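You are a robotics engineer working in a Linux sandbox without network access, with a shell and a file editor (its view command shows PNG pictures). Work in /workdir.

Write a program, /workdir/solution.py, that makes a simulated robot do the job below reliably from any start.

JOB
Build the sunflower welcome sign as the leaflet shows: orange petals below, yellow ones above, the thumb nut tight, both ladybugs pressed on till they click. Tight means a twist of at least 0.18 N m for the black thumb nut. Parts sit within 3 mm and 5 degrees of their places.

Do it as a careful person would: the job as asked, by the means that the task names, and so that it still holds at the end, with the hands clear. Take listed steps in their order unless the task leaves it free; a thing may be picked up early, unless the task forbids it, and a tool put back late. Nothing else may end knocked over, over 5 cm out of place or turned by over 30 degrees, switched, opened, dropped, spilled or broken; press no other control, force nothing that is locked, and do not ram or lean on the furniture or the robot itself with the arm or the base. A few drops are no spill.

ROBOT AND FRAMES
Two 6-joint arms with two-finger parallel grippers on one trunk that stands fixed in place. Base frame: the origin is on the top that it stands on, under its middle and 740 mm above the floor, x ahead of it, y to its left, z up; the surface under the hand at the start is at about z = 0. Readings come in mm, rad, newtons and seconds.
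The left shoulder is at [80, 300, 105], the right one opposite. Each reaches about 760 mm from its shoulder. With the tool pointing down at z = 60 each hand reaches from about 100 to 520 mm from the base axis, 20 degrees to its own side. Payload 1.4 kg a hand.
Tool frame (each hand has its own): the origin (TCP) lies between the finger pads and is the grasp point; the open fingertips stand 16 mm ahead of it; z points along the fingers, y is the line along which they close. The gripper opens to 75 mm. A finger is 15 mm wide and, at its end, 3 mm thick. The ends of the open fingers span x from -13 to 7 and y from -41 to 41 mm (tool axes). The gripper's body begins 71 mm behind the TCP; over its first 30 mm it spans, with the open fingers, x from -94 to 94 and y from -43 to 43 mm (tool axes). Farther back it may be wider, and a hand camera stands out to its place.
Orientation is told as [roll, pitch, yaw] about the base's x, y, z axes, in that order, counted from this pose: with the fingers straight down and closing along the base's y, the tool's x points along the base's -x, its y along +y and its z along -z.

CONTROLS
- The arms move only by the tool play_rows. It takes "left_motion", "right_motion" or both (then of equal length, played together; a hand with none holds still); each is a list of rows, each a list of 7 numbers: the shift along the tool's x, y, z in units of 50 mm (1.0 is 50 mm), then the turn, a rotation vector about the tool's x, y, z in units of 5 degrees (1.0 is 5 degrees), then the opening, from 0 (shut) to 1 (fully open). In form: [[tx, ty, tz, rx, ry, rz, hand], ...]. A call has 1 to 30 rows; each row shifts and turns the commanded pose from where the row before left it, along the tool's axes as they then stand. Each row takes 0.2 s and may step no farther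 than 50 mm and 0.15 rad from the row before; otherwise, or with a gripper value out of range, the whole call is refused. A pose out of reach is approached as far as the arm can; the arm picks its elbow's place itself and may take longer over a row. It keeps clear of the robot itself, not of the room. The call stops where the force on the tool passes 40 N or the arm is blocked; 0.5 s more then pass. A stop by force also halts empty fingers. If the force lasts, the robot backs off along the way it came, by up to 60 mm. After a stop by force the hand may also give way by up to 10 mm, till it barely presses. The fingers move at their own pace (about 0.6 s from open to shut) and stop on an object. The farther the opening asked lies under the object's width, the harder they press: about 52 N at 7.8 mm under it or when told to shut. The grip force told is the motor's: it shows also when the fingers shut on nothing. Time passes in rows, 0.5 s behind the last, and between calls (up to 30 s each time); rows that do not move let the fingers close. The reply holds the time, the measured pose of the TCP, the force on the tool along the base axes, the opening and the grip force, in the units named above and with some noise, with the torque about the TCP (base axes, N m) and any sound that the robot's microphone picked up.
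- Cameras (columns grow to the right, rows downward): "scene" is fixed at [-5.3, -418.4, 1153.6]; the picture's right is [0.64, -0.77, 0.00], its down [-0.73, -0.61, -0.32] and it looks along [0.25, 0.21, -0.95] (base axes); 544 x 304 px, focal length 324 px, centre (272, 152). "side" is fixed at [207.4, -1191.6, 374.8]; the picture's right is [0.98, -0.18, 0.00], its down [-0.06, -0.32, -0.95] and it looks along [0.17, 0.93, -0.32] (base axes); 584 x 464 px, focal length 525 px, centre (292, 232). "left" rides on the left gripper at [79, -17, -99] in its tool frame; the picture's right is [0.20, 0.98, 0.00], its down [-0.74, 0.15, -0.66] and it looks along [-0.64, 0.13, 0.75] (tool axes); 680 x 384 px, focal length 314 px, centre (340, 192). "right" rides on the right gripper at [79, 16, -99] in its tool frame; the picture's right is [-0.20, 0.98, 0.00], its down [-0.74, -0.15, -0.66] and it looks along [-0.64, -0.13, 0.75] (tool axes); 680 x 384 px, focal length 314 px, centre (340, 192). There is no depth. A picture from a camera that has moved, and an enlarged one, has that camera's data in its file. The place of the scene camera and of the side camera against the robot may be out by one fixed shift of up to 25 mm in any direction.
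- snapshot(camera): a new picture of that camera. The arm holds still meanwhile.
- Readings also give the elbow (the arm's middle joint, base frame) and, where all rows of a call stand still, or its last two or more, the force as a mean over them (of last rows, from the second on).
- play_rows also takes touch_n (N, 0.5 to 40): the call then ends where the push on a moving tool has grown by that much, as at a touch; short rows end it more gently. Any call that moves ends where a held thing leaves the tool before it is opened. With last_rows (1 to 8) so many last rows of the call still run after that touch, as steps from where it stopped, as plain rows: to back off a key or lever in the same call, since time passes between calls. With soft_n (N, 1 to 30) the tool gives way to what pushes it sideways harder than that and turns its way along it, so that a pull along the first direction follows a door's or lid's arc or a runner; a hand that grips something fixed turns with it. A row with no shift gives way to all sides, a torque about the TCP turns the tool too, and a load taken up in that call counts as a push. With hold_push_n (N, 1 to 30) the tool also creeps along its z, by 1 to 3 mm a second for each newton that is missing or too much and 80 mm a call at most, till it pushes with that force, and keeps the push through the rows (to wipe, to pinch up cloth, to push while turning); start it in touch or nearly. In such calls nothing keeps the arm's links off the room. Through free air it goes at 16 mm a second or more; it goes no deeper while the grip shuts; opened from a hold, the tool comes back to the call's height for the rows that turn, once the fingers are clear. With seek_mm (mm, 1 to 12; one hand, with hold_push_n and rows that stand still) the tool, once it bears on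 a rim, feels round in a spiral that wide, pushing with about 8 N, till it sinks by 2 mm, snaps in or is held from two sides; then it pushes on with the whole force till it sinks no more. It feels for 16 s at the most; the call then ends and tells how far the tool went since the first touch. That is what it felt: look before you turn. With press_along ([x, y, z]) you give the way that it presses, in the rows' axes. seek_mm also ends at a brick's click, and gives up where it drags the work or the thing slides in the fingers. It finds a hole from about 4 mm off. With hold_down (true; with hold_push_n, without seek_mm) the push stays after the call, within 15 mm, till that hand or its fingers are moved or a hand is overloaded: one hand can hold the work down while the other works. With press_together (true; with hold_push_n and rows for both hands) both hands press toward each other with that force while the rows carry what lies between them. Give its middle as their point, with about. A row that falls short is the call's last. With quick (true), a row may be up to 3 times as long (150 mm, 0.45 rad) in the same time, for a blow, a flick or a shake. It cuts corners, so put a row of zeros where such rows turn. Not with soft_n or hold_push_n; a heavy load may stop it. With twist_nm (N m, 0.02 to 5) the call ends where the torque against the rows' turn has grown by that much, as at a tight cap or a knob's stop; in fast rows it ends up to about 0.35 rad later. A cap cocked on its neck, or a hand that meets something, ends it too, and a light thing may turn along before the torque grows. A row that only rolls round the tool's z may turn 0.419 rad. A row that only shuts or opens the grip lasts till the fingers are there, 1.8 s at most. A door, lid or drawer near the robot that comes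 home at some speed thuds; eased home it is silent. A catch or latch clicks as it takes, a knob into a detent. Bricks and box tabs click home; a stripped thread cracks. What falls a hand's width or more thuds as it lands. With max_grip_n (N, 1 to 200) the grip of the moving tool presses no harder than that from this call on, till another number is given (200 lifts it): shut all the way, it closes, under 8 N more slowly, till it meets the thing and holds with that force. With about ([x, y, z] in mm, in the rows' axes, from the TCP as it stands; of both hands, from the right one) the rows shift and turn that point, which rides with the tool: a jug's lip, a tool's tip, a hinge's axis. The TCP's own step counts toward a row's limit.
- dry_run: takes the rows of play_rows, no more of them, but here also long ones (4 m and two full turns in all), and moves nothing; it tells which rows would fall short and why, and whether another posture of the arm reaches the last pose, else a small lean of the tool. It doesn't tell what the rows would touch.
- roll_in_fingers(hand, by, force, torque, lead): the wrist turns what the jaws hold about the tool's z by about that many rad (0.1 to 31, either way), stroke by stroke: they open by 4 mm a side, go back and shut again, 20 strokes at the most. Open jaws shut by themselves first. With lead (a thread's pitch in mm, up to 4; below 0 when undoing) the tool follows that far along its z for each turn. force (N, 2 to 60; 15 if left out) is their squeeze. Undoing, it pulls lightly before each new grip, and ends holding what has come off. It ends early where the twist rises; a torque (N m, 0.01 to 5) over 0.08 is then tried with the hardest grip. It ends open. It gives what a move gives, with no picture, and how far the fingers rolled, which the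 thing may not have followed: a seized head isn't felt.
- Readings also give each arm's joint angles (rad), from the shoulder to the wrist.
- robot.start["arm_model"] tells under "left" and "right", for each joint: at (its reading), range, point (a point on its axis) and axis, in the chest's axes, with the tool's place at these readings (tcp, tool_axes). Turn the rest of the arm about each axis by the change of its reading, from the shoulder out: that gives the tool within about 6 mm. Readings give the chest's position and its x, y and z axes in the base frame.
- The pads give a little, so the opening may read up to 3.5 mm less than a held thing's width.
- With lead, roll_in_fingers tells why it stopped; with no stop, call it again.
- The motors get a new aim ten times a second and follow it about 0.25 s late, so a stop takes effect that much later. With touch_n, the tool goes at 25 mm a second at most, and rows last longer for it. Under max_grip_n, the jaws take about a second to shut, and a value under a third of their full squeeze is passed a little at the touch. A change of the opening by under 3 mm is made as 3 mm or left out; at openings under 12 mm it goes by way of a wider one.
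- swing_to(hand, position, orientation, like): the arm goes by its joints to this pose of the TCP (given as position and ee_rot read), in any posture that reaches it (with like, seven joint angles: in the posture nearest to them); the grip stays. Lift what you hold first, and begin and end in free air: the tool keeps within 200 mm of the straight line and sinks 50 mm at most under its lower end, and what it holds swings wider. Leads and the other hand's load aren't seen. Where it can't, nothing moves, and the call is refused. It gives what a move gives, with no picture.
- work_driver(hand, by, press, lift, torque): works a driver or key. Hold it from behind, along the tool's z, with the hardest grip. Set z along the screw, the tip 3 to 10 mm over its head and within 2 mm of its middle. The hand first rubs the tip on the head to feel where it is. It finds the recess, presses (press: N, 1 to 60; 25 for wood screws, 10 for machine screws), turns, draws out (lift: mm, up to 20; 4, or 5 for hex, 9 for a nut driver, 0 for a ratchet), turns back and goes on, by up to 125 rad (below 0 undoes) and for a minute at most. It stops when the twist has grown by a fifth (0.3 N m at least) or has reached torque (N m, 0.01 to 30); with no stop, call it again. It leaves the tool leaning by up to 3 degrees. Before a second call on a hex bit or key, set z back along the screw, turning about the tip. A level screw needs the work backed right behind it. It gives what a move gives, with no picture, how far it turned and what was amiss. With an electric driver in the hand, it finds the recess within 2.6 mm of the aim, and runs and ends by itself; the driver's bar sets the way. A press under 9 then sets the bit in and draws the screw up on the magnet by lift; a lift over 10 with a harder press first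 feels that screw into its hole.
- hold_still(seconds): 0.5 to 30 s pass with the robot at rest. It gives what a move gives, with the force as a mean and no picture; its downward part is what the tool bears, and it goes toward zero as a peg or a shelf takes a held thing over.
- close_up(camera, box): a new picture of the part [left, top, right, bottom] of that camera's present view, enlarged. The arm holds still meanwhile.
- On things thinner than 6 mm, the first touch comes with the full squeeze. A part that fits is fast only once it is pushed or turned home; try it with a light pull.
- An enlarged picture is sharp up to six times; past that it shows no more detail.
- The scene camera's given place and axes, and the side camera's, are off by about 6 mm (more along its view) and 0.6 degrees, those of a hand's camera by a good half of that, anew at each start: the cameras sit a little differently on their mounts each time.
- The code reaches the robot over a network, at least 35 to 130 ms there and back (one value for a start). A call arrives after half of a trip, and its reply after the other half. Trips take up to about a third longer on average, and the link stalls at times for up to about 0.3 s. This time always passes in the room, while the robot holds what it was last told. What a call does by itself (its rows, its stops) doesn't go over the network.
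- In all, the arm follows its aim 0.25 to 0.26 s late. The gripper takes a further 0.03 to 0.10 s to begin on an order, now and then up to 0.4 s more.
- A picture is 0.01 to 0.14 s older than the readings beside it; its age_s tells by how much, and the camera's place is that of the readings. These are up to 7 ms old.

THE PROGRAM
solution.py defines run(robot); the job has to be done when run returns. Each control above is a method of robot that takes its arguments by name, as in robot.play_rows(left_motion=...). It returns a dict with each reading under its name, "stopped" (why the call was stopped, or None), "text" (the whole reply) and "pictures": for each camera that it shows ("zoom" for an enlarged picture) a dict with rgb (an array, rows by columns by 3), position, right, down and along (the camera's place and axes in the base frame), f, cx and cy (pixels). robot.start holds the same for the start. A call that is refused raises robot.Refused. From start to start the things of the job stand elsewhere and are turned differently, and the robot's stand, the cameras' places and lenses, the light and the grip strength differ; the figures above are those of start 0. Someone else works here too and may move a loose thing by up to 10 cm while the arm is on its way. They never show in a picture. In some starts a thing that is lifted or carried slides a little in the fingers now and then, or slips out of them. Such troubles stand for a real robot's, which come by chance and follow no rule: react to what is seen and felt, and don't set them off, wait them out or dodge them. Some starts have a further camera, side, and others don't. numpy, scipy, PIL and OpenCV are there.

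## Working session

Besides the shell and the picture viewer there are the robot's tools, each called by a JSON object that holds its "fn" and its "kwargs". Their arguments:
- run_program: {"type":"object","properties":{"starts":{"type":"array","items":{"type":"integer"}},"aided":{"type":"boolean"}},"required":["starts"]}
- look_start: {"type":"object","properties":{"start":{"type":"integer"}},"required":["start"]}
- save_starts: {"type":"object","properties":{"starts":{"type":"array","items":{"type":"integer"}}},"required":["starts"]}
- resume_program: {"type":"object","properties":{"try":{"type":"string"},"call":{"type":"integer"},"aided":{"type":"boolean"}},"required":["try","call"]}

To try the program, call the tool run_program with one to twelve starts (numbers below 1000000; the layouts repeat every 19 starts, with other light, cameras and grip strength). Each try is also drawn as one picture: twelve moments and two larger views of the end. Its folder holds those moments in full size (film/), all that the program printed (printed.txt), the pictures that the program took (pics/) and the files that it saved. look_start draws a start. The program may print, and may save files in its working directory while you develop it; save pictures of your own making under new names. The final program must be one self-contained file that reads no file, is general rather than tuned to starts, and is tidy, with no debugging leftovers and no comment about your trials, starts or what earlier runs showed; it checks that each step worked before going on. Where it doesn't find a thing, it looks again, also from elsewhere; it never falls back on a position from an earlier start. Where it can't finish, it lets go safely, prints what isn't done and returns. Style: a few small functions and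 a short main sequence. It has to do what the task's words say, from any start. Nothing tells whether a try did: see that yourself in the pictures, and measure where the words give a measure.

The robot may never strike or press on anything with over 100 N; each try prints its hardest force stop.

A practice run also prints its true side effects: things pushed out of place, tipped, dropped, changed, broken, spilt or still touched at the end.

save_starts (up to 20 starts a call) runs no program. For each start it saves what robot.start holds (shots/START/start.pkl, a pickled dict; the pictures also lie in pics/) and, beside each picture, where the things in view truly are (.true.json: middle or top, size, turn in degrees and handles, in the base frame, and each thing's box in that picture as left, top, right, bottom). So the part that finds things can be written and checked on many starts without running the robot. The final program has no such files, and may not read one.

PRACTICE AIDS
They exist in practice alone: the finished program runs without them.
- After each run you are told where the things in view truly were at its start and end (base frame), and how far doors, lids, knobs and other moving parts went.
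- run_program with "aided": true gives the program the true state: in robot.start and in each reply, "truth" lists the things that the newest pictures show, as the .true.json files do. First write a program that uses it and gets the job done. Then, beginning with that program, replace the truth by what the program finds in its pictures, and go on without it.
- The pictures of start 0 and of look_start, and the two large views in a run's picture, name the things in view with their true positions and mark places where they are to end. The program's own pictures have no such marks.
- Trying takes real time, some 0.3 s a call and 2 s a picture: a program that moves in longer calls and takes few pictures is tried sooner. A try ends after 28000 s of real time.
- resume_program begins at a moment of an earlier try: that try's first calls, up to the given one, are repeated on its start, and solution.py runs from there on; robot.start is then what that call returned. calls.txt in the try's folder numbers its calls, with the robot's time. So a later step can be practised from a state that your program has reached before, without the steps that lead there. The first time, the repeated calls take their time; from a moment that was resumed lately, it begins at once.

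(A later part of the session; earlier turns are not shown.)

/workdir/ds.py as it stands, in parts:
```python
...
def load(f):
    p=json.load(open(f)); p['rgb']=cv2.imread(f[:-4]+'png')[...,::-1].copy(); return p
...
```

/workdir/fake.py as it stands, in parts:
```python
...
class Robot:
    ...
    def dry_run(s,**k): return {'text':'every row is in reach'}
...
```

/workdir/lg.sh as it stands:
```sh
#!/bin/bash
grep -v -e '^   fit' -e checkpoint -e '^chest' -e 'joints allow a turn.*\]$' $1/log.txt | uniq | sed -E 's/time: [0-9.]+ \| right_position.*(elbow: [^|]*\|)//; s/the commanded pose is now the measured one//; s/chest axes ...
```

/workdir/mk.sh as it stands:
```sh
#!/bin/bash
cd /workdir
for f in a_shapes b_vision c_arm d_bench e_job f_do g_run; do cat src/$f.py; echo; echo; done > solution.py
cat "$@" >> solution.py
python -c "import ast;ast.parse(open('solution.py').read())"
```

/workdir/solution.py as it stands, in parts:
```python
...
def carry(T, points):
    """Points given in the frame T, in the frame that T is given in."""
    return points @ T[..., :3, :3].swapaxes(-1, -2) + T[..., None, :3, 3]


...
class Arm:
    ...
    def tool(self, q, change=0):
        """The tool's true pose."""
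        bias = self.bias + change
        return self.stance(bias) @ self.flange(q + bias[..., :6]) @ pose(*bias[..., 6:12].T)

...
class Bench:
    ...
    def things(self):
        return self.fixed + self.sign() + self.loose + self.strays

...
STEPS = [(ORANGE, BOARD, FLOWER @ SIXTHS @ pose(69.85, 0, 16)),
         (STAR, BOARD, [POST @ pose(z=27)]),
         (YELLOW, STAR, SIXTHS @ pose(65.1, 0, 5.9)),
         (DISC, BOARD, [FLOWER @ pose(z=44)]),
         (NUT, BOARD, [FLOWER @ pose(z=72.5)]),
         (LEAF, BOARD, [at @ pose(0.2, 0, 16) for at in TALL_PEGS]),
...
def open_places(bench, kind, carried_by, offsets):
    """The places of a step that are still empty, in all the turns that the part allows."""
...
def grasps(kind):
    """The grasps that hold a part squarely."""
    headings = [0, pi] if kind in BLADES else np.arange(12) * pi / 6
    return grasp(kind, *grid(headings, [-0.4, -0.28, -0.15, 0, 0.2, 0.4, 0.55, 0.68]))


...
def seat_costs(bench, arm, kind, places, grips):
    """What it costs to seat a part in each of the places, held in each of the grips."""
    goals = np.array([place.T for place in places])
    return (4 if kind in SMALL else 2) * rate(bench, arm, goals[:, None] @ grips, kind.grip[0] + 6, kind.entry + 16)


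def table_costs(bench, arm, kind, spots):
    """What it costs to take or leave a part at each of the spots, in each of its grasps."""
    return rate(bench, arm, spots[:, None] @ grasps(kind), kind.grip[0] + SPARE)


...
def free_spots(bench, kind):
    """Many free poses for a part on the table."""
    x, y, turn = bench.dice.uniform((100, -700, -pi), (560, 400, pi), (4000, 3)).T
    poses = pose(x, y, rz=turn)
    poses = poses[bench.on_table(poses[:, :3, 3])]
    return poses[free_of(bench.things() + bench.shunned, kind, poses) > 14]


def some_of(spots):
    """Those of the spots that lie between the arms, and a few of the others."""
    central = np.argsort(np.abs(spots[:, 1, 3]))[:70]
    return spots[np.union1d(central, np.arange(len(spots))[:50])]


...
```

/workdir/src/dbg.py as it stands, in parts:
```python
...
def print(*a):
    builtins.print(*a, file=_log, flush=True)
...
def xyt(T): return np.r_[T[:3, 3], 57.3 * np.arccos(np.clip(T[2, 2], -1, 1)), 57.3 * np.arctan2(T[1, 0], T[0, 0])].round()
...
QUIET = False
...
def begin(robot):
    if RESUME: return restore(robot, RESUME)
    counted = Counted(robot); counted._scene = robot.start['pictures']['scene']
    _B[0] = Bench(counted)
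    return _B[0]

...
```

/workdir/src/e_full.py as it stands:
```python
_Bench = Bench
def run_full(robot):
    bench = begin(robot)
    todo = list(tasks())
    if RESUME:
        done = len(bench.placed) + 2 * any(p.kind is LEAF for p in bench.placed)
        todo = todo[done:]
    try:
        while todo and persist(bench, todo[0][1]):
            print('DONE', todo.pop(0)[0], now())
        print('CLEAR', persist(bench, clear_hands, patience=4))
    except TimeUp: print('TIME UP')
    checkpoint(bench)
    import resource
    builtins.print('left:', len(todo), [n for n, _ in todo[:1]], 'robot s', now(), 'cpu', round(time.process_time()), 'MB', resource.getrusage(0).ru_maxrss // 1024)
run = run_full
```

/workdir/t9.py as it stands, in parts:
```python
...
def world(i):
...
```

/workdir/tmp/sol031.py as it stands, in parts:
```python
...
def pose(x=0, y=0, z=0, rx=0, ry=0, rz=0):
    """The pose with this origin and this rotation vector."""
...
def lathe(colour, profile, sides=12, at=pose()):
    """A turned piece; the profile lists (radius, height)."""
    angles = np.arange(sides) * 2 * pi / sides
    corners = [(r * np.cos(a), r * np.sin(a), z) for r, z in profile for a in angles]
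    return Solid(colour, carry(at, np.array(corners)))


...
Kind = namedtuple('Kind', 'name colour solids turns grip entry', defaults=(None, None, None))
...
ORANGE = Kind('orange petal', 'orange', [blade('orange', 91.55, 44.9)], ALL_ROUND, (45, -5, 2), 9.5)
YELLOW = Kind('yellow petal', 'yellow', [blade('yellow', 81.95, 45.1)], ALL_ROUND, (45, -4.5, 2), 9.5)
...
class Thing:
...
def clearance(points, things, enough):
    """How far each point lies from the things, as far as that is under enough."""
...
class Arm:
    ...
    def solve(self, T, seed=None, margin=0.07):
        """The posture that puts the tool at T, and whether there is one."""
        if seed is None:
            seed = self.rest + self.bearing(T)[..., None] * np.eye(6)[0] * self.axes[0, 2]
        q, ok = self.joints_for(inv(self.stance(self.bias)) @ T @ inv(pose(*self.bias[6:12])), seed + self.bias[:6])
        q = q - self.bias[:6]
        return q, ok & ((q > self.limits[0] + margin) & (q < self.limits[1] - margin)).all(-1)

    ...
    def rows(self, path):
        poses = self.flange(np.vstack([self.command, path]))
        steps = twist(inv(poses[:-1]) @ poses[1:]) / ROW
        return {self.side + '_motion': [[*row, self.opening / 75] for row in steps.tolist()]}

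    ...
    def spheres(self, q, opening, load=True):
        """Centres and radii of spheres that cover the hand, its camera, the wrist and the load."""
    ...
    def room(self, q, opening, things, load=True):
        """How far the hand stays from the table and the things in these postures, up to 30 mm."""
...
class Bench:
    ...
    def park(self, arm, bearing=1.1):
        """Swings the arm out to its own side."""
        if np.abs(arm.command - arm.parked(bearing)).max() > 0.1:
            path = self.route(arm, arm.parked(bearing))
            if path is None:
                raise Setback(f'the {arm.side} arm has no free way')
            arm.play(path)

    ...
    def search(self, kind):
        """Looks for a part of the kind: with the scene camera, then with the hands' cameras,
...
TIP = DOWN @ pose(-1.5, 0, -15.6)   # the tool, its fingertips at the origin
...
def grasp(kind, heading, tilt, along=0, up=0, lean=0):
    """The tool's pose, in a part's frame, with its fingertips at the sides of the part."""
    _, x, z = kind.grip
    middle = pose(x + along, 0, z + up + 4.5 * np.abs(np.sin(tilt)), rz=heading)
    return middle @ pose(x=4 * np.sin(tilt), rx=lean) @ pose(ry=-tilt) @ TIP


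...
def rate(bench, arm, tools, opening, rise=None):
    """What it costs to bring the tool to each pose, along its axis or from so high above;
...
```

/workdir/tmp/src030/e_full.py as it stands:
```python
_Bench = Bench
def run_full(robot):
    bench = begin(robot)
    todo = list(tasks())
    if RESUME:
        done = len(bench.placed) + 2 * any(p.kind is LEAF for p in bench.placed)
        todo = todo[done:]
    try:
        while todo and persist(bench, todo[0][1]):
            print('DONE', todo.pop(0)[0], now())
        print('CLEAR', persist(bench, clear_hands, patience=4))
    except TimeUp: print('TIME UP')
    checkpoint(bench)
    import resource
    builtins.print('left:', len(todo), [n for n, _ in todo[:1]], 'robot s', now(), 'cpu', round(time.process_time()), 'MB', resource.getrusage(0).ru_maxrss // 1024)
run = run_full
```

```bash
cd /workdir; cat zoom.py; for s in 49 39 55 46; do echo "== $s"; awk '/DONE leaf 2/{on=1} on' runs/031_start$s/log.txt | grep -v -e checkpoint -e sink | sed -E 's/ (or|ye|se|st|th|le|gr)[0-9.]+\/[0-9]+//g' | head -16 | cut -c1-170; done
```

```text
import sys,cv2,numpy as np; from mont import mont
ims=[];L=[]
run=sys.argv[1]; cols=int(sys.argv[2]); sc=float(sys.argv[3])
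for a in sys.argv[4:]:
    s,n=a.split('/'); im=cv2.imread(f'runs/{run}_start{s}/f{int(n):03d}.jpg')[170:310,275:415]
    im=(255*(im/255.)**0.6).astype(np.uint8)
    ims.append(cv2.resize(im,None,fx=sc,fy=sc,interpolation=cv2.INTER_CUBIC)); L.append(a)
mont(ims,cols,'tmp/m.png',1,L)
== 49
DONE leaf 2 2078.6
ladybug right cost 1.7 [ 462. -142.   -0.    0.   -0.] r 432 grip [  0.  -0.   2.   0. 120.] open 34 t 2078.6
   fit140 [-0.2  0.3  0.8 -0.  -0.  -0.1] [-0.   0.4  0.   0.   0.  -0.1] bo0.26/361 la0.61/152
    width 21.4 grip [ -0.   0.   3.   0. 120.]
   fit141 [-0.5  0.2  0.9  0.1  0.  -0.1] [ 0.2  0.6  0.  -0.  -0.  -0.2] bo0.09/309 la0.49/140
  seat [ 357. -277.   27.    0.  -31.] grip [  0.  -1.   8.   2. 120.] 0.96 t 2112.8
   fit142 [-0.2  0.  -0.4 -0.   0.  -0.2] [ 0.1  0.1 -0.   0.   0.  -0.2] bo0.87/438 la0.72/138
   fit143 [-0.  -0.  -0.1 -0.  -0.  -0.1] [-0.  -0.  -0.   0.   0.  -0.1] bo0.95/336 la0.79/146
   fit144 [ 0.7  0.1 -0.3 -0.1 -0.   0. ] [-0.3 -0.1 -0.   0.  -0.   0. ] bo0.90/377 la0.55/141
   fit145 [-0.2 -0.3 -0.2  0.  -0.  -0.1] [ 0.1 -0.1 -0.  -0.  -0.  -0.1] bo0.92/398 la0.74/147
    lined [-1.5  0.6 10.8 -0.1  0.2  0.3] 0.74 [-1.  4.  5. -0. -2. -4.]
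    down True [ 1.4  1.  -0.1 -0.1 -0.1 -0.9] [1.1, -0.1, 0.8]
    HEARD : snap 2173.5
    PRESS 20 True 2173.5
   fit146 [-0.2 -0.1 -0.  -0.   0.1 -0. ] [-0.3 -0.2 -0.   0.   0.   0.1] bo0.95/531 la0.96/156
    sits 6.8 [ 1.7 -2.6  5.6 -1.6 -0.7 -0.1] 0.96 156
== 39
DONE leaf 2 2141.9
ladybug right cost 1.6 [ 197. -694.   -0.    0.    0.] r 417 grip [-0.  0.  2.  0. 30.] open 34 t 2141.9
   fit152 [ 0.3  0.1 -0.3 -0.1 -0.1  0. ] [-0.1 -0.  -0.  -0.  -0.   0.1] bo0.91/315 la0.51/93 la0.56/145
    width 21.6 grip [ 0.  0.  4.  0. 30.]
   fit153 [ 0.1 -0.3 -0.2 -0.  -0.   0.1] [-0.2 -0.1 -0.  -0.  -0.   0. ] bo0.92/287 la0.59/134 la0.70/70
  seat [ 329. -422.   27.    0.   -2.] grip [-2. -0.  7.  3. 30.] 0.89 t 2174.8
   fit154 [ 0.5  0.5  0.1 -0.2  0.2  0. ] [-0.1  0.2 -0.   0.  -0.   0. ] bo0.94/537 la0.81/146
   fit155 [ 0.2  0.4 -0.  -0.1  0.2  0. ] [ 0.  0. -0.  0. -0.  0.] bo0.94/506 la0.71/146
    lined [ 0.2 -0.7 12.  -0.1 -0.1  0. ] 0.71 [-1.  5.  2. -2. -1. -1.]
    down True [-0.5  0.   3.2 -0.1 -0.1  0.1] [0.3, -0.7, 2.3]
    PRESS 20 False 2201.8
    PRESS 30 False 2206.0
Trying again: the ladybug does not click
   fit156 [ 0.5  0.  -0.1 -0.2  0.1 -0. ] [-0.2  0.1 -0.   0.  -0.   0. ] bo0.93/548 la0.82/146
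  seat [ 330. -422.   27.    0.   -2.] grip [-2.  0.  7.  3. 30.] 0.82 t 2208.4
   fit157 [ 0.1  0.2 -0.2 -0.1  0.  -0. ] [ 0.  0. -0.  0. -0. -0.] bo0.96/537 la0.82/146
== 55
DONE leaf 2 1992.3
ladybug right cost 2.7 [ 512. -498.   -0.    0.   -0.] r 493 grip [-0. -1.  3.  9. 90.] open 34 t 1992.3
   fit145 [-0.3 -0.2 -0.9 -0.1 -0.1  0.1] [-0.3 -0.1 -0.   0.  -0.  -0. ] bo1.00/88 la0.49/144 la0.50/143
Trying again: the ladybug is not where it was
   fit146 [-0.  0. -0. -0. -0. -0.] [0. 0. 0. 0. 0. 0.] la0.51/94
   fit147 [-0.  0. -0. -0. -0. -0.] [0. 0. 0. 0. 0. 0.] la0.43/104
   fit148 [ 0.  0. -0. -0.  0. -0.] [-0.  0.  0.  0.  0.  0.] la0.52/75 la0.41/103
  HUNT149 ladybug [ 512. -498.   -0.    0.   -0.] -> [ 505. -505.    1.   72.  -46.] 0.65 219 2022.8
    sits 370.7 [ 332.6 -110.   -26.1  -72.1   -5.5    9.4] 0.65 209
TUG ladybug right cost 1.2 [ 505. -505.    1.   72.  -46.] t 2022.8
   fit150 [ 0.1  0.4 -0.8 -0.   0.   0. ] [-0.  0.  0.  0.  0. -0.] la0.69/128 la0.57/188
   fit151 [-0. -0.  0.  0. -0. -0.] [-0. -0.  0.  0.  0. -0.] la0.51/134 la0.53/156
ladybug right cost 1.9 [ 402. -442.   -0.    0.   -0.] r 370 grip [   0.    0.    2.    0. -120.] open 34 t 2077.6
   fit152 [ 0.   0.  -0.6 -0.   0.  -0. ] [-0.  0.  0.  0.  0.  0.] la0.51/141 la0.62/142
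    width 21.1 grip [   0.    0.    3.    0. -120.]
   fit153 [ 0.   0.  -0.1 -0.  -0.   0. ] [-0.  0.  0.  0.  0.  0.] la0.53/125 la0.43/158
== 46
DONE leaf 2 2552.4
ladybug right cost 1.3 [ 241. -655.   -0.    0.   -0.] r 398 grip [-0.  0.  2.  0. 30.] open 34 t 2552.4
   fit154 [-0.1  0.3 -0.7  0.2  0.1 -0. ] [ 0.2  0.1 -0.  -0.   0.   0. ] bo0.84/323 la0.52/144
Trying again: the ladybug is not where it was
   fit155 [ 0.1 -0.  -0.7  0.   0.2 -0.1] [ 0.1  0.2 -0.   0.   0.  -0. ] bo0.93/464 la0.61/93
   fit156 [-0.1  0.  -0.1 -0.  -0.   0. ] [ 0.  0.  0.  0.  0. -0.] la0.63/77 la0.55/84
   fit157 [-0.  0. -0. -0. -0. -0.] [ 0.  0.  0.  0.  0. -0.] la0.62/69 la0.59/59
  HUNT158 ladybug [ 241. -655.   -0.    0.   -0.] -> [ 239. -652.   -1.   24.    0.] 0.88 240 2580.7
    sits 220.1 [  -0.3 -211.9  -28.1   18.8   14.5   -3.8] 0.88 157
ladybug right cost 4.5 [ 239. -652.   -1.   24.    0.] r 395 grip [  1.  -1.   4.  23. -60.] open 34 t 2580.7
   fit159 [ 0.1 -0.1 -0.4 -0.  -0.   0. ] [-0. -0.  0.  0.  0. -0.] la0.84/141 la1.00/60
    UNSETTLED [ 0.76 -1.6   2.9 ]
    width 21.6 grip [  1.  -2.   7.  23. -60.]
   fit160 [0. 0. 0. 0. 0. 0.] [0. 0. 0. 0. 0. 0.] la0.54/140
  seat [ 234. -440.   27.    0.  -29.] grip [  2.  -3.   5.  21. -59.] 0.86 t 2625.4
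   fit161 [-0.1 -0.1 -0.2 -0.2 -0.   0. ] [ 0.1  0.4 -0.  -0.  -0.  -0.1] bo0.96/577 la0.81/155
```

```bash
cd /workdir; for d in runs/030_* runs/031_*; do echo -n "$d: "; grep -A1 "^ladybug" $d/log.txt | grep -oE "la[0-9.]+/1[2-9][0-9]" | tr '\n' ' '; echo -n " SITS "; awk '/DONE leaf 2/{on=1} on' $d/log.txt | grep -A2 "PRESS .* True" | grep sits | sed -E 's/ +sits ([0-9.]+) \[ *([-0-9.]+) +([-0-9.]+) +([-0-9.]+)[^]]*\] ([0-9.]+).*/z\4:\5/' | tr '\n' ' '; echo; done; python zoom.py 031 4 3 49/140 49/141 49/143 49/146 39/152 39/153 39/154 55/145 55/152 55/153 46/154 46/159
```

```text
runs/030_start0: la0.72/147 la0.57/146  SITS z2.7:0.97 
runs/030_start1:  SITS 
runs/030_start10: la0.74/155 la0.89/155  SITS z2.7:1.0 z3.3:0.99 
runs/030_start13: la0.66/140  SITS 
runs/030_start2: la0.59/145 la0.94/138 la0.60/149  SITS z1.4:0.99 z3.6:0.97 
runs/030_start3: la0.47/154 la0.96/146  SITS 
runs/030_start4: la0.71/138  SITS 
runs/030_start5: la0.73/146 la0.74/143  SITS z2.3:0.97 
runs/030_start6: la0.66/137 la0.72/138 la0.95/136 la0.78/137  SITS z2.3:1.0 z3.1:0.96 
runs/030_start7:  SITS 
runs/030_start8:  SITS 
runs/030_start9: la0.65/150  SITS 
runs/031_start39: la0.56/145 la0.94/149 la0.90/142 la0.53/172  SITS z4.5:1.0 
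runs/031_start42: la0.60/145 la1.00/127 la0.78/139  SITS z5.6:0.92 z0.8:0.8 
runs/031_start45: la0.59/145 la0.98/139 la0.60/153  SITS z3.6:0.92 z5.3:0.98 
runs/031_start46: la0.52/144 la0.84/141 la0.97/133 la0.78/142  SITS z0.3:0.86 z4.1:0.99 
runs/031_start49: la0.61/152 la0.89/152 la0.88/151  SITS z5.6:0.96 
runs/031_start50: la0.78/151 la0.68/143  SITS z3.7:1.0 z3.7:0.98 
runs/031_start51: la0.78/143 la0.89/143  SITS z2.3:0.94 z2.6:1.0 
runs/031_start52:  SITS 
runs/031_start53: la0.60/147  SITS z5.7:1.0 
runs/031_start54: la0.55/145 la0.97/137 la0.51/141 la0.71/148 la0.45/143 la0.60/144  SITS z0.4:0.89 z5.3:0.96 
runs/031_start55: la0.49/144 la0.50/143 la0.51/141 la0.62/142 la0.57/146 la0.54/142 la0.70/141 la0.63/144 la0.73/143 la0.50/138 la0.71/142 la0.68/142 la0.85/145  SITS z0.2:0.83 
runs/031_start56: la0.70/143 la0.96/146  SITS z0.2:0.99 z4.3:0.96 
```

View /workdir/tmp/m.png

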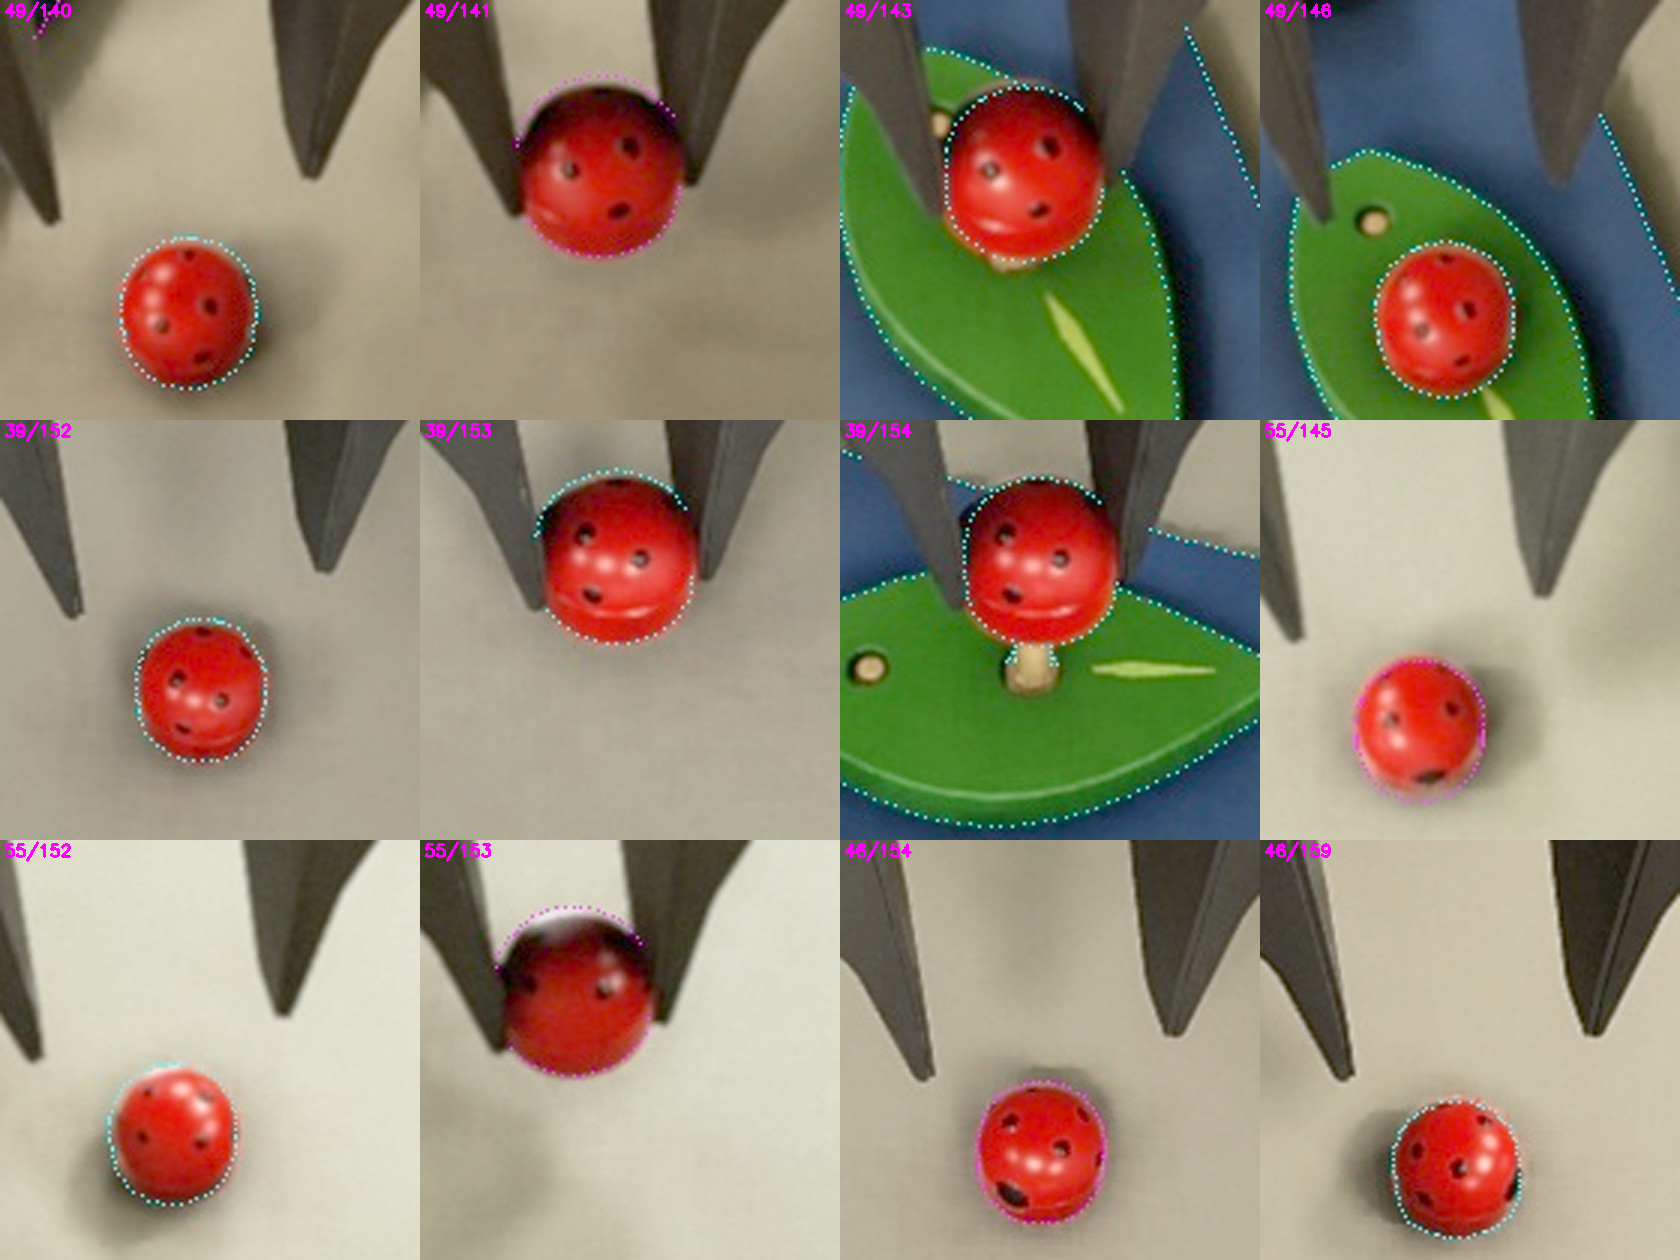

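```bash
cd /workdir; ./lg.sh runs/031_start52 200 | grep -B7 "thud, thud"; ./lg.sh runs/031_start42 330 | grep -B6 -A3 "passed its limit" | head -12; for s in 42 45 51; do ./lg.sh runs/031_start$s 150 | grep -B3 "way is out of reach"; echo; done; ls runs/031_start42/s*.jpg; python - <<'EOF'
import cv2,numpy as np,glob
a=cv2.imread('/workdir/runs/031_start52/pics/000_scene.png'); b=cv2.imread(glob.glob('/workdir/runs/031_start42/s[0-9]*.jpg')[0])
a=cv2.resize(a,None,fx=2,fy=2); w=max(a.shape[1],b.shape[1])
cv2.imwrite('/workdir/tmp/m.png',np.vstack([np.pad(i,((0,0),(0,w-i.shape[1]),(0,0))) for i in (a,b)]))
EOF
```

```text
 ferry [267. 277. 0. 0. 108.] grip [-6. 0. 3. 1. -1.] 0.94 t 1397.7
orange petal left cost 1.8 [267. 277. 0. 0. 108.] r 207 grip [-5. -0. 4. 3. -6.] open 56 t 1424.3
 width 44.2 grip [-6. -0. 5. 3. -6.]
 ferry [275. 244. 0. 0. 54.] grip [-6. 0. 4. 3. -5.] 0.95 t 1461.0
orange petal left cost 1.4 [275. 244. 0. 0. 54.] r 222 grip [ -5. 0. 2. 5. -178.] open 56 t 1486.5
 width 44.0 grip [ -6. 0. 4. 5. -178.]
 ferry [ 230. 358. 0. 0. -130.] grip [ -7. -0. 4. 6. -179.] 0.9 t 1529.6
 HEARD : thud, thud 1555.3
Trying again: the fingers did not get the leaf
 HUNT147 leaf [ 379. -797. 0. 0. -5.] -> [ 386. -804. 3. 16. -0.] 0.28 441 2086.7
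 HUNT151 leaf [ 379. -797. 0. 0. -5.] -> [ 416. -826. -6. 2. -37.] 0.88 447 2101.8
leaf right cost 4.7 [ 416. -819. 0. 0. -34.] r 629 grip [-5. 0. 7. 43. 0.] open 74 t 2101.8
 width 45.9 grip [-3. 0. 7. 44. 0.]
 ferry [151. -31. 0. 0. 62.] grip [-4. -0. 7. 43. 0.] 0.86 t 2144.4
 STOP 2168.6 stopped in row 18 (right hand): the force on the tool passed its limit at 42 N (the readings are from after the stop) (hand on the robot's body); tool [128. -60. 12. 35. 63.] q [ 1.32 -0.43 2.63 0.32 1.66 0.19] F [0.6, 1.6, 0.2] e
Trying again: stopped in row 18 (right hand): the force on the tool passed its limit at 42 N (the readings are from after the stop) (hand on the robot's body); 
 ferry [301. -50. 0. 0. -21.] grip [-4. -0. 7. 39. 0.] 0.95 t 2171.9
leaf right cost 2.3 [301. -50. 0. 0. -21.] r 347 grip [-4. 0. 3. 11. 0.] open 57.5 t 2199.1
 width 45.9 grip [-4. -0. 4. 12. 0.]
 sits 4.1 [ -1.1 -0.1 1.6 0.9 8.2 -11.6] 0.91 148
DONE ladybug 1 2358.5
ladybug right cost 8.1 [ 659. -494. -0. 0. 0.] r 630 grip [ 2. 0. 9. 44. -5.] open 34 t 2358.5
Trying again: the way is out of reach

orange petal left cost 2.2 [ 260. 302. 0. 0. -126.] r 199 grip [ -6. 0. 3. 11. 180.] open 56 t 276.4
 width 43.8 grip [ -6. -0. 3. 11. -180.]
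 seat [ 266. -124. 16. 0. 148.] grip [ -6. 0. 3. 11. 180.] 0.96 t 307.9
Trying again: the way is out of reach
--
yellow petal left cost 1.9 [ 267. 189. 0. 0. -107.] r 234 grip [ -5. 0. 3. 11. 180.] open 56 t 798.4
 width 43.8 grip [ -6. -0. 4. 11. -180.]
 seat [ 294. -103. 33. 0. 118.] grip [ -6. 0. 4. 12. -180.] 0.96 t 830.9
Trying again: the way is out of reach
--
 lined [ 0.2 -0.4 22.8 -0.5 -0.3 -0.1] 0.9 [ 1. 6. 2. 1. -2. -1.]
 sink [-0.1 -0.3 0. 0.3 0.1 -0.1] [1.0, 0.5, -0.1] 2318.5
 down True [-0.1 -0.3 0. 0.3 0.1 -0.1] [1.0, 0.5, -0.1]
Trying again: the way is out of reach

 width 43.9 grip [ -4. -0. 4. 11. 180.]
 seat [ 261. -119. 33. 0. 119.] grip [ -5. 0. 4. 11. -180.] 0.97 t 770.7
 lined [-0.2 -1.2 11.5 -0.1 4. -0.3] 0.79 [ 1. -0. -1. -2. 2. -2.]
Trying again: the way is out of reach

runs/031_start42/s2168.jpg
```

View /workdir/tmp/m.png

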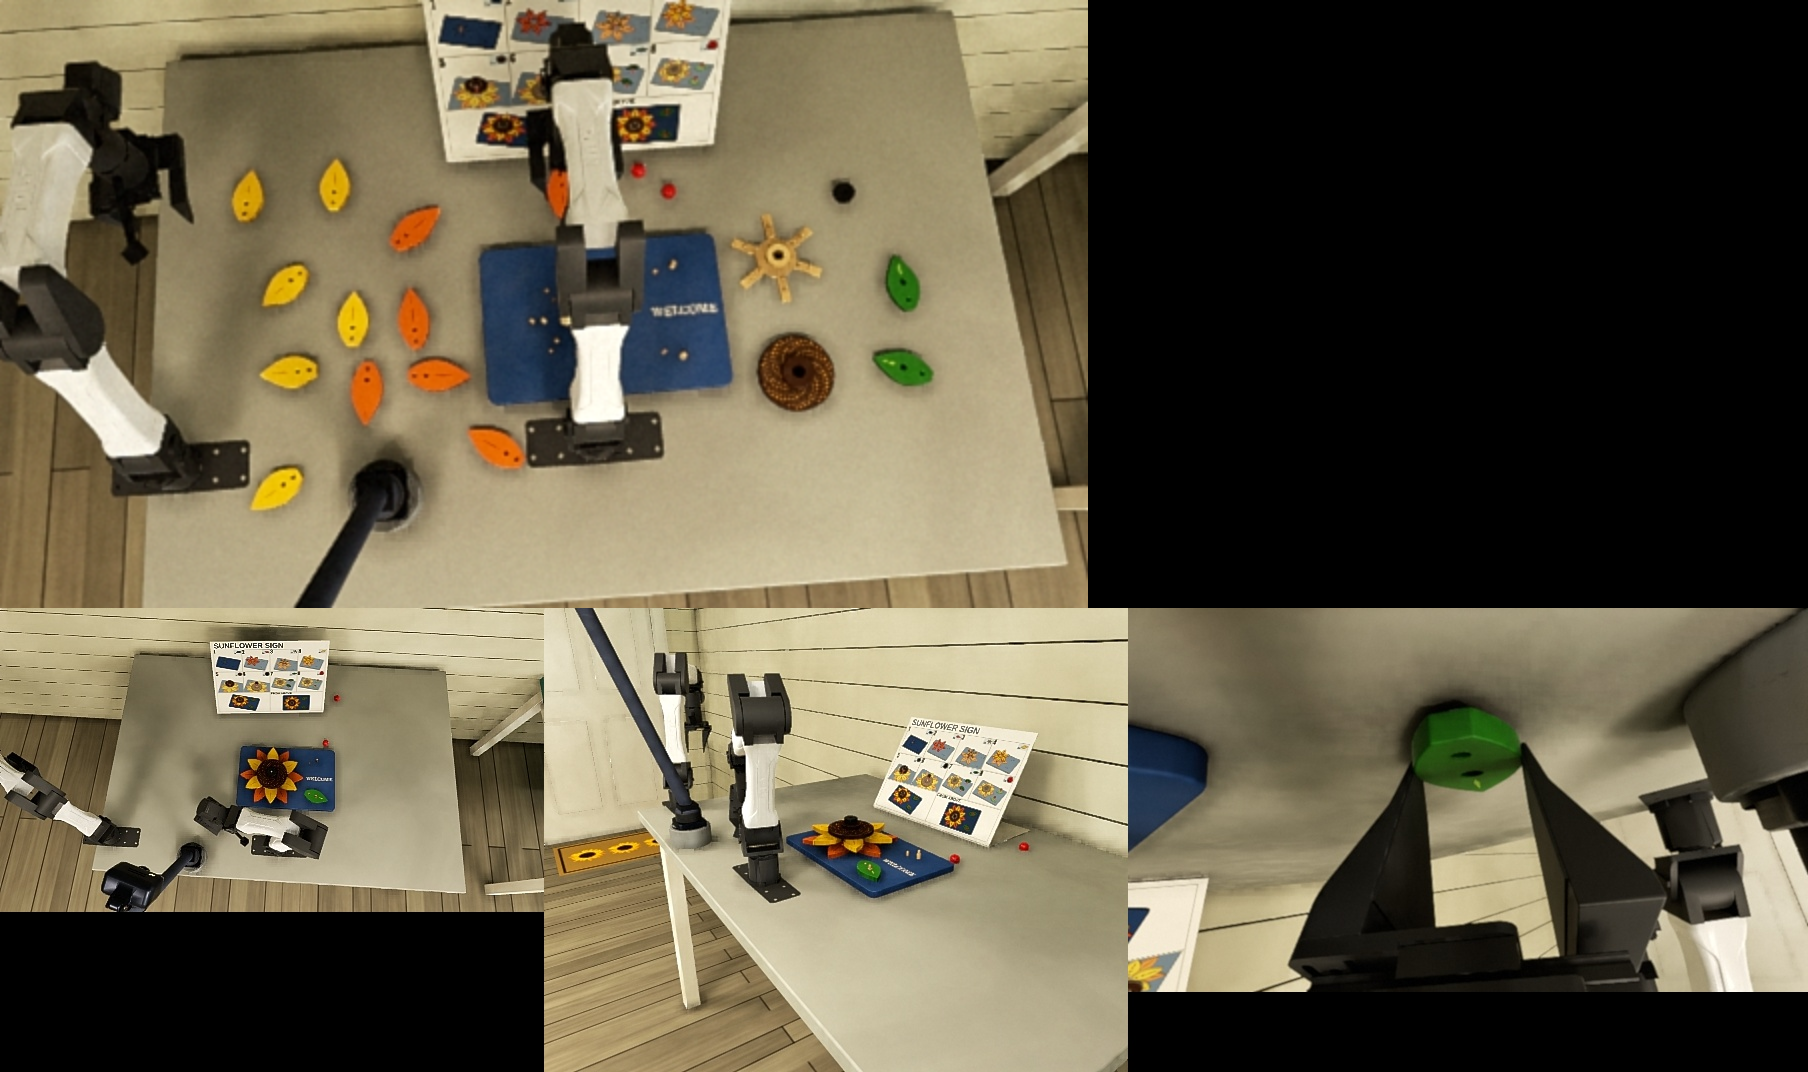

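```bash
cd /workdir; cat > src/e_x6.py <<'EOF'
import re
def run(robot):
    b = begin(robot); global QUIET; QUIET = True
    arm = b.arms[0]
    b.park(b.arms[1])
    def probe(T):
        q, ok = arm.solve(T, margin=0.02)
        if not ok: return None, q
        text = robot.dry_run(**arm.rows(np.array([q])))['text']
        m = re.search(r'short by ([0-9.]+) mm', text)
        return (float(m.group(1)) if m else 0), q
    for kind, T0 in ((ORANGE, pose(170, -309, 16, rz=-2.618)), (YELLOW, pose(173, -273, 33, rz=pi))):
        for dx in (0, 15, 30, 45):
            for heading in (0, pi):
                row = []
                for tilt in (-0.4, -0.28, -0.15, -0.07, 0, 0.2, 0.4):
                    T = pose(dx) @ T0 @ grasp(kind, heading, tilt)
                    r = [probe(pose(z=z) @ T)[0] for z in (0, 28)]
                    row.append('  - ' if None in r else f'{max(r):3.0f}{"m" if rate(b, arm, T[None], 51, 25)[0] < np.inf else " "}')
                builtins.print(kind.name[:2], dx, int(heading), *row)
    dice, data = np.random.default_rng(1), []
    while len(data) < 450:
        bearing, r, z, pitch, lean, roll = dice.uniform((-1.2, 80, 3, -0.8, -0.5, -pi), (1.2, 290, 70, 0.3, 0.5, pi))
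        T = arm.base @ pose(rz=bearing) @ pose(r, 0, z, lean, pitch) @ pose(rz=roll) @ TIP
        q, ok = arm.solve(T, margin=0.05)
        if ok and -3 < arm.room(q, 75, []) and clearance(arm.spheres(q, 75)[0], [Thing(Kind('', None, [lathe(None, [(50, 0), (50, 170)], at=pose(60, -300))], None), pose())], 200).__sub__(arm.spheres(q, 75)[1]).min() < 45:
            data.append((probe(T)[0], q))
    pickle.dump(data, open('probe.pkl', 'wb'))
    builtins.print(arm.limits.round(2), sum(d[0] > 0 for d in data))
RESUME = None
EOF
./mk.sh src/dbg.py src/e_x6.py
```

```text
(no output)
```

{"fn": "run_program", "kwargs": {"starts": [52]}}

```text
start 52: the program ran to its end; ended at 84 s after 582 calls; force stops 0; side effects: none; picture: runs/032_start52/film.png
truly, at the start (base frame, mm): blue sign board middle [238.0, -328.0, 39.0], turned -89.0 degrees; orange petal middle [59.0, -156.0, 6.0], turned 56.0 degrees; orange petal middle [168.0, -79.0, 6.0], turned -95.0 degrees; orange petal middle [150.0, 28.0, 6.0], turned 176.0 degrees; orange petal middle [258.0, -44.0, 6.0], turned 5.0 degrees; orange petal middle [435.0, -282.0, 6.0], turned -178.0 degrees; orange petal middle [401.0, -53.0, 6.0], turned -52.0 degrees; star plate middle [315.0, -600.0, 8.0], turned -84.0 degrees; yellow petal middle [19.0, 161.0, 6.0], turned 123.0 degrees; yellow petal middle [188.0, 142.0, 6.0], turned 92.0 degrees; yellow petal middle [263.0, 46.0, 6.0], turned -3.0 degrees; yellow petal middle [320.0, 150.0, 6.0], turned 130.0 degrees; yellow petal middle [481.0, 71.0, 6.0], turned -4.0 degrees; yellow petal middle [471.0, 206.0, 6.0], turned -9.0 degrees; brown seed disc middle [135.0, -604.0, 11.0], turned 121.0 degrees; green wooden leaf middle [133.0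, -762.0, 6.0], turned 66.0 degrees
truly, at the end (base frame, mm): blue sign board middle [238.0, -328.0, 39.0], turned -89.0 degrees; orange petal middle [59.0, -156.0, 6.0], turned 56.0 degrees; orange petal middle [168.0, -79.0, 6.0], turned -95.0 degrees; orange petal middle [150.0, 28.0, 6.0], turned 176.0 degrees; orange petal middle [258.0, -44.0, 6.0], turned 5.0 degrees; orange petal middle [435.0, -282.0, 6.0], turned -178.0 degrees; orange petal middle [401.0, -53.0, 6.0], turned -52.0 degrees; star plate middle [315.0, -600.0, 8.0], turned -84.0 degrees; yellow petal middle [19.0, 161.0, 6.0], turned 123.0 degrees; yellow petal middle [188.0, 142.0, 6.0], turned 92.0 degrees; yellow petal middle [263.0, 46.0, 6.0], turned -3.0 degrees; yellow petal middle [320.0, 150.0, 6.0], turned 130.0 degrees; yellow petal middle [481.0, 71.0, 6.0], turned -4.0 degrees; yellow petal middle [471.0, 206.0, 6.0], turned -9.0 degrees; brown seed disc middle [135.0, -604.0, 11.0], turned 121.0 degrees; green wooden leaf middle [133.0, -762.0, 6.0], turned 66.0 degrees
or 0 0  48   47   45    -    -    -    - 
or 0 3   0m  14m  28m  36m  42m  54   69 
or 15 0  38   37    -    -    -    -    - 
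or 15 3   0m   0m  13m  21m  25m  42   55 
or 30 0  29   29    -    -    -    -    - 
or 30 3   0m   0m   0m   0m   8m  25   42 
or 45 0  22    -    -    -    -    -    - 
or 45 3   0m   0m   0m   0m   0m   0   25 
ye 0 0   -    -    -    -    -    -    - 
ye 0 3   0m   0m   0m   0m   8m  32m  53 
ye 15 0   -    -    -    -    -    -    - 
ye 15 3   0m   0m   0m   0m   0m  20m  45 
ye 30 0   -    -    -    -    -    -    - 
ye 30 3   0m   0m   0m   0m   0m   8m  34 
ye 45 0   -    -    -    -    -    -    - 
ye 45 3   0m   0m   0m   0m   0m   0m  22 
[[-2.58 -1.54  0.52 -1.54  0.03 -2.06]
 [ 3.02  2.06  3.05  1.54  3.11  2.06]] 278
```

```bash
cd /workdir; ./mk.sh src/dbg.py src/e_full.py; cat > t44.py <<'EOF'
import sys,time; from ds import *
import re
g=world('solution.py'); globals().update({k:v for k,v in g.items() if k not in('load','ck','pictures','run','G')})
run='runs/031_start52'
for l in open(run+'/log.txt'):
    if l.startswith('== checkpoint'): c=int(l.split()[-1])
    if 'left cost 1.5' in l: break
b=ck(g,f'{run}/ck{c}.pkl'); arm=b.arms[0]; b.setbacks=0
P=open_places(b,*STEPS[0]); print(len(P),xyt(P[0].T), b.extent[ConvexHull(b.extent).vertices].round())
for ref in (list(arm.refused),[]):
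    arm.refused=ref
    print(seat_costs(b,arm,ORANGE,P,grasps(ORANGE)))
T=P[0].T@grasps(ORANGE)[8:]
q,ok=arm.solve(np.array([pose(z=4)@T,pose(z=25.5)@T])); print(ok,q[0].round(2),arm.room(q,51,b.things()).round(1))
print(table_costs(b,arm,ORANGE,some_of(free_spots(b,ORANGE))).min(0))
last=ck(g,f'{run}/ck{cks(run)[-1]}.pkl'); print(last.extent[ConvexHull(last.extent).vertices].round())
for c in cks(run):
    b=ck(g,f'{run}/ck{c}.pkl')
    off=[(t.kind.name,xyt(t.T)[:2],round(t.support,2)) for t in b.loose if t.T[1,3]>280]
    if off: print(c,off); break
EOF
OMP_NUM_THREADS=1 python t44.py
```

```text
1 [ 170. -309.   16.    0. -150.] [[   0.    0.]
 [ 123. -764.]
 [ 127. -771.]
 [ 252. -787.]
 [ 408. -722.]
 [ 510. -326.]
 [ 476.  199.]
 [ 473.  205.]
 [  60.  300.]
 [  17.  162.]]
[[inf inf inf inf inf inf inf inf inf inf inf inf inf inf inf inf]]
[[ inf  inf  inf  inf  inf  inf  inf  inf  inf  inf 7.4  8.62  inf  inf  inf  inf]]
[[ True  True  True  True  True  True  True  True]
 [ True  True  True  True  True  True  True  True]] [[ 0.24  0.04  2.3   1.17  1.68 -0.26]
 [ 0.21 -0.09  2.36  1.13  1.66 -0.3 ]
 [ 0.18 -0.24  2.42  1.08  1.62 -0.34]
 [ 0.12 -0.41  2.5   1.04  1.57 -0.41]
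 [ 0.   -0.64  2.58  1.01  1.47 -0.51]
 [-0.19 -0.85  2.66  1.01  1.31 -0.68]
 [-0.42 -0.97  2.7   1.05  1.14 -0.87]
 [-0.69 -1.01  2.73  1.13  0.95 -1.13]] [[ -0.1  -1.7   5.9   6.   -6.2 -20.7 -13.3  -9.9]
 [  9.7  19.4  23.3  23.5  15.3  -7.9 -13.3  -8.8]]
[0.99 0.61 0.39 0.32 0.47 0.93 1.48 2.11 0.95 0.63 0.41 0.29 0.43 0.88 1.42 2.07]
[[   0.    0.]
 [ 120. -762.]
 [ 127. -771.]
 [ 252. -787.]
 [ 408. -722.]
 [ 510. -326.]
 [ 476.  199.]
 [ 473.  207.]
 [ 473.  207.]
 [ 230.  455.]
 [ 176.  419.]
 [  60.  300.]
 [  15.  163.]]
411 [('yellow petal', array([176., 419.]), np.float64(0.55)), ('yellow petal', array([261., 386.]), np.float64(0.61))]
```

```bash
cd /workdir; cat > t45.py <<'EOF'
import sys,time; from ds import *
from scipy.optimize import differential_evolution
g=world('solution.py'); globals().update({k:v for k,v in g.items() if k not in('load','ck','pictures','run','G')})
b=ck(g,'runs/031_start52/ck2.pkl'); arm=b.arms[0]
D=pickle.load(open('runs/032_start52/probe.pkl','rb'))
y=np.array([d[0] for d in D]); Q=np.array([d[1] for d in D])
C,Rr=arm.spheres(Q,75)
room=arm.room(Q,75,b.fixed)
cl=(clearance(C,b.fixed,Rr+60)-Rr).min(1)
print('my clearance of refused:',np.percentile(cl[y>0],[5,25,50,75,95,100]).round(),' allowed:',np.percentile(cl[y==0],[0,5,25,50,75,95]).round())
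T=arm.tool(Q)
def seg(P,a,b_):
    d=b_-a; t=np.clip(((P-a)*d).sum(-1)/(d*d).sum(-1),0,1); return norm(P-a-t[...,None]*d,axis=-1)
A=np.array([60,-300,0.])
# model: base capsule (height h) against k balls on the hand
def gap(p):
    h=p[0]; balls=p[1:].reshape(-1,4)
    P=carry(T,balls[:,:3]); return (seg(P,A,A+[0,0,h])-balls[:,3]).min(1)
def loss(p):
    gp=gap(p); return np.mean(np.where(y>0,np.abs(-gp-y).clip(0,25)*.15+(gp+2).clip(0,15),(2-gp).clip(0,15)))
for k in (2,3):
    r=differential_evolution(loss,[(30,200)]+[(-120,120),(-40,40),(-220,20),(30,140)]*k,seed=1,maxiter=400,popsize=12,tol=1e-4,polish=False)
    gp=gap(r.x); print(k,round(r.fun,2),r.x.round(),'errors',((gp>0)&(y>0)).sum(),((gp<=0)&(y==0)).sum())
for R in (50,60,70,80):
  for H in (110,130,150,170):
    c=(clearance(C,[Thing(Kind('',None,[lathe(None,[(R,0),(R,H)],at=pose(60,-300))],None),pose())],Rr+60)-Rr).min(1)
    print((R,H),int(((c>2.5)&(y>0)).sum()),int(((c<=2.5)&(y==0)).sum()),end=' | ')
  print()
q=np.array([1.32,-0.43,2.63,0.32,1.66,0.19]); T=arm.tool(q)[None]; print(gap(r.x)); C,Rr=arm.spheres(q,46); c=clearance(C,b.fixed,Rr+60)-Rr; print(c.min(),carry(inv(T[0]),C)[c.argmin()],C[c.argmin()],C[-4:].round())
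EOF
OMP_NUM_THREADS=1 python t45.py
```

```text
my clearance of refused: [-49. -29. -17.  -4.  18.  53.]  allowed: [-13.   7.  17.  29.  36.  55.]
2 1.78 [ 89. -32.  -1. -52. 137.  77.  17. -82.  93.] errors 11 15
3 1.7 [ 90. -33.  -2. -52. 137.  82.  20. -95.  89.  78.   8. -33.  60.] errors 11 9
(50, 110) 53 4 | (50, 130) 28 7 | (50, 150) 25 15 | (50, 170) 17 20 | 
(60, 110) 37 15 | (60, 130) 20 23 | (60, 150) 16 36 | (60, 170) 10 43 | 
(70, 110) 30 39 | (70, 130) 14 54 | (70, 150) 12 72 | (70, 170) 6 79 | 
(80, 110) 21 66 | (80, 130) 10 85 | (80, 150) 7 103 | (80, 170) 3 110 | 
[49.21]
26.177859516086308 [-30.  45. -54.] [ 86.56 -49.02  91.89] [[  54. -177.   69.]
 [  79. -149.  100.]
 [ 117.  -94.  152.]
 [ 122.  -65.  226.]]
```

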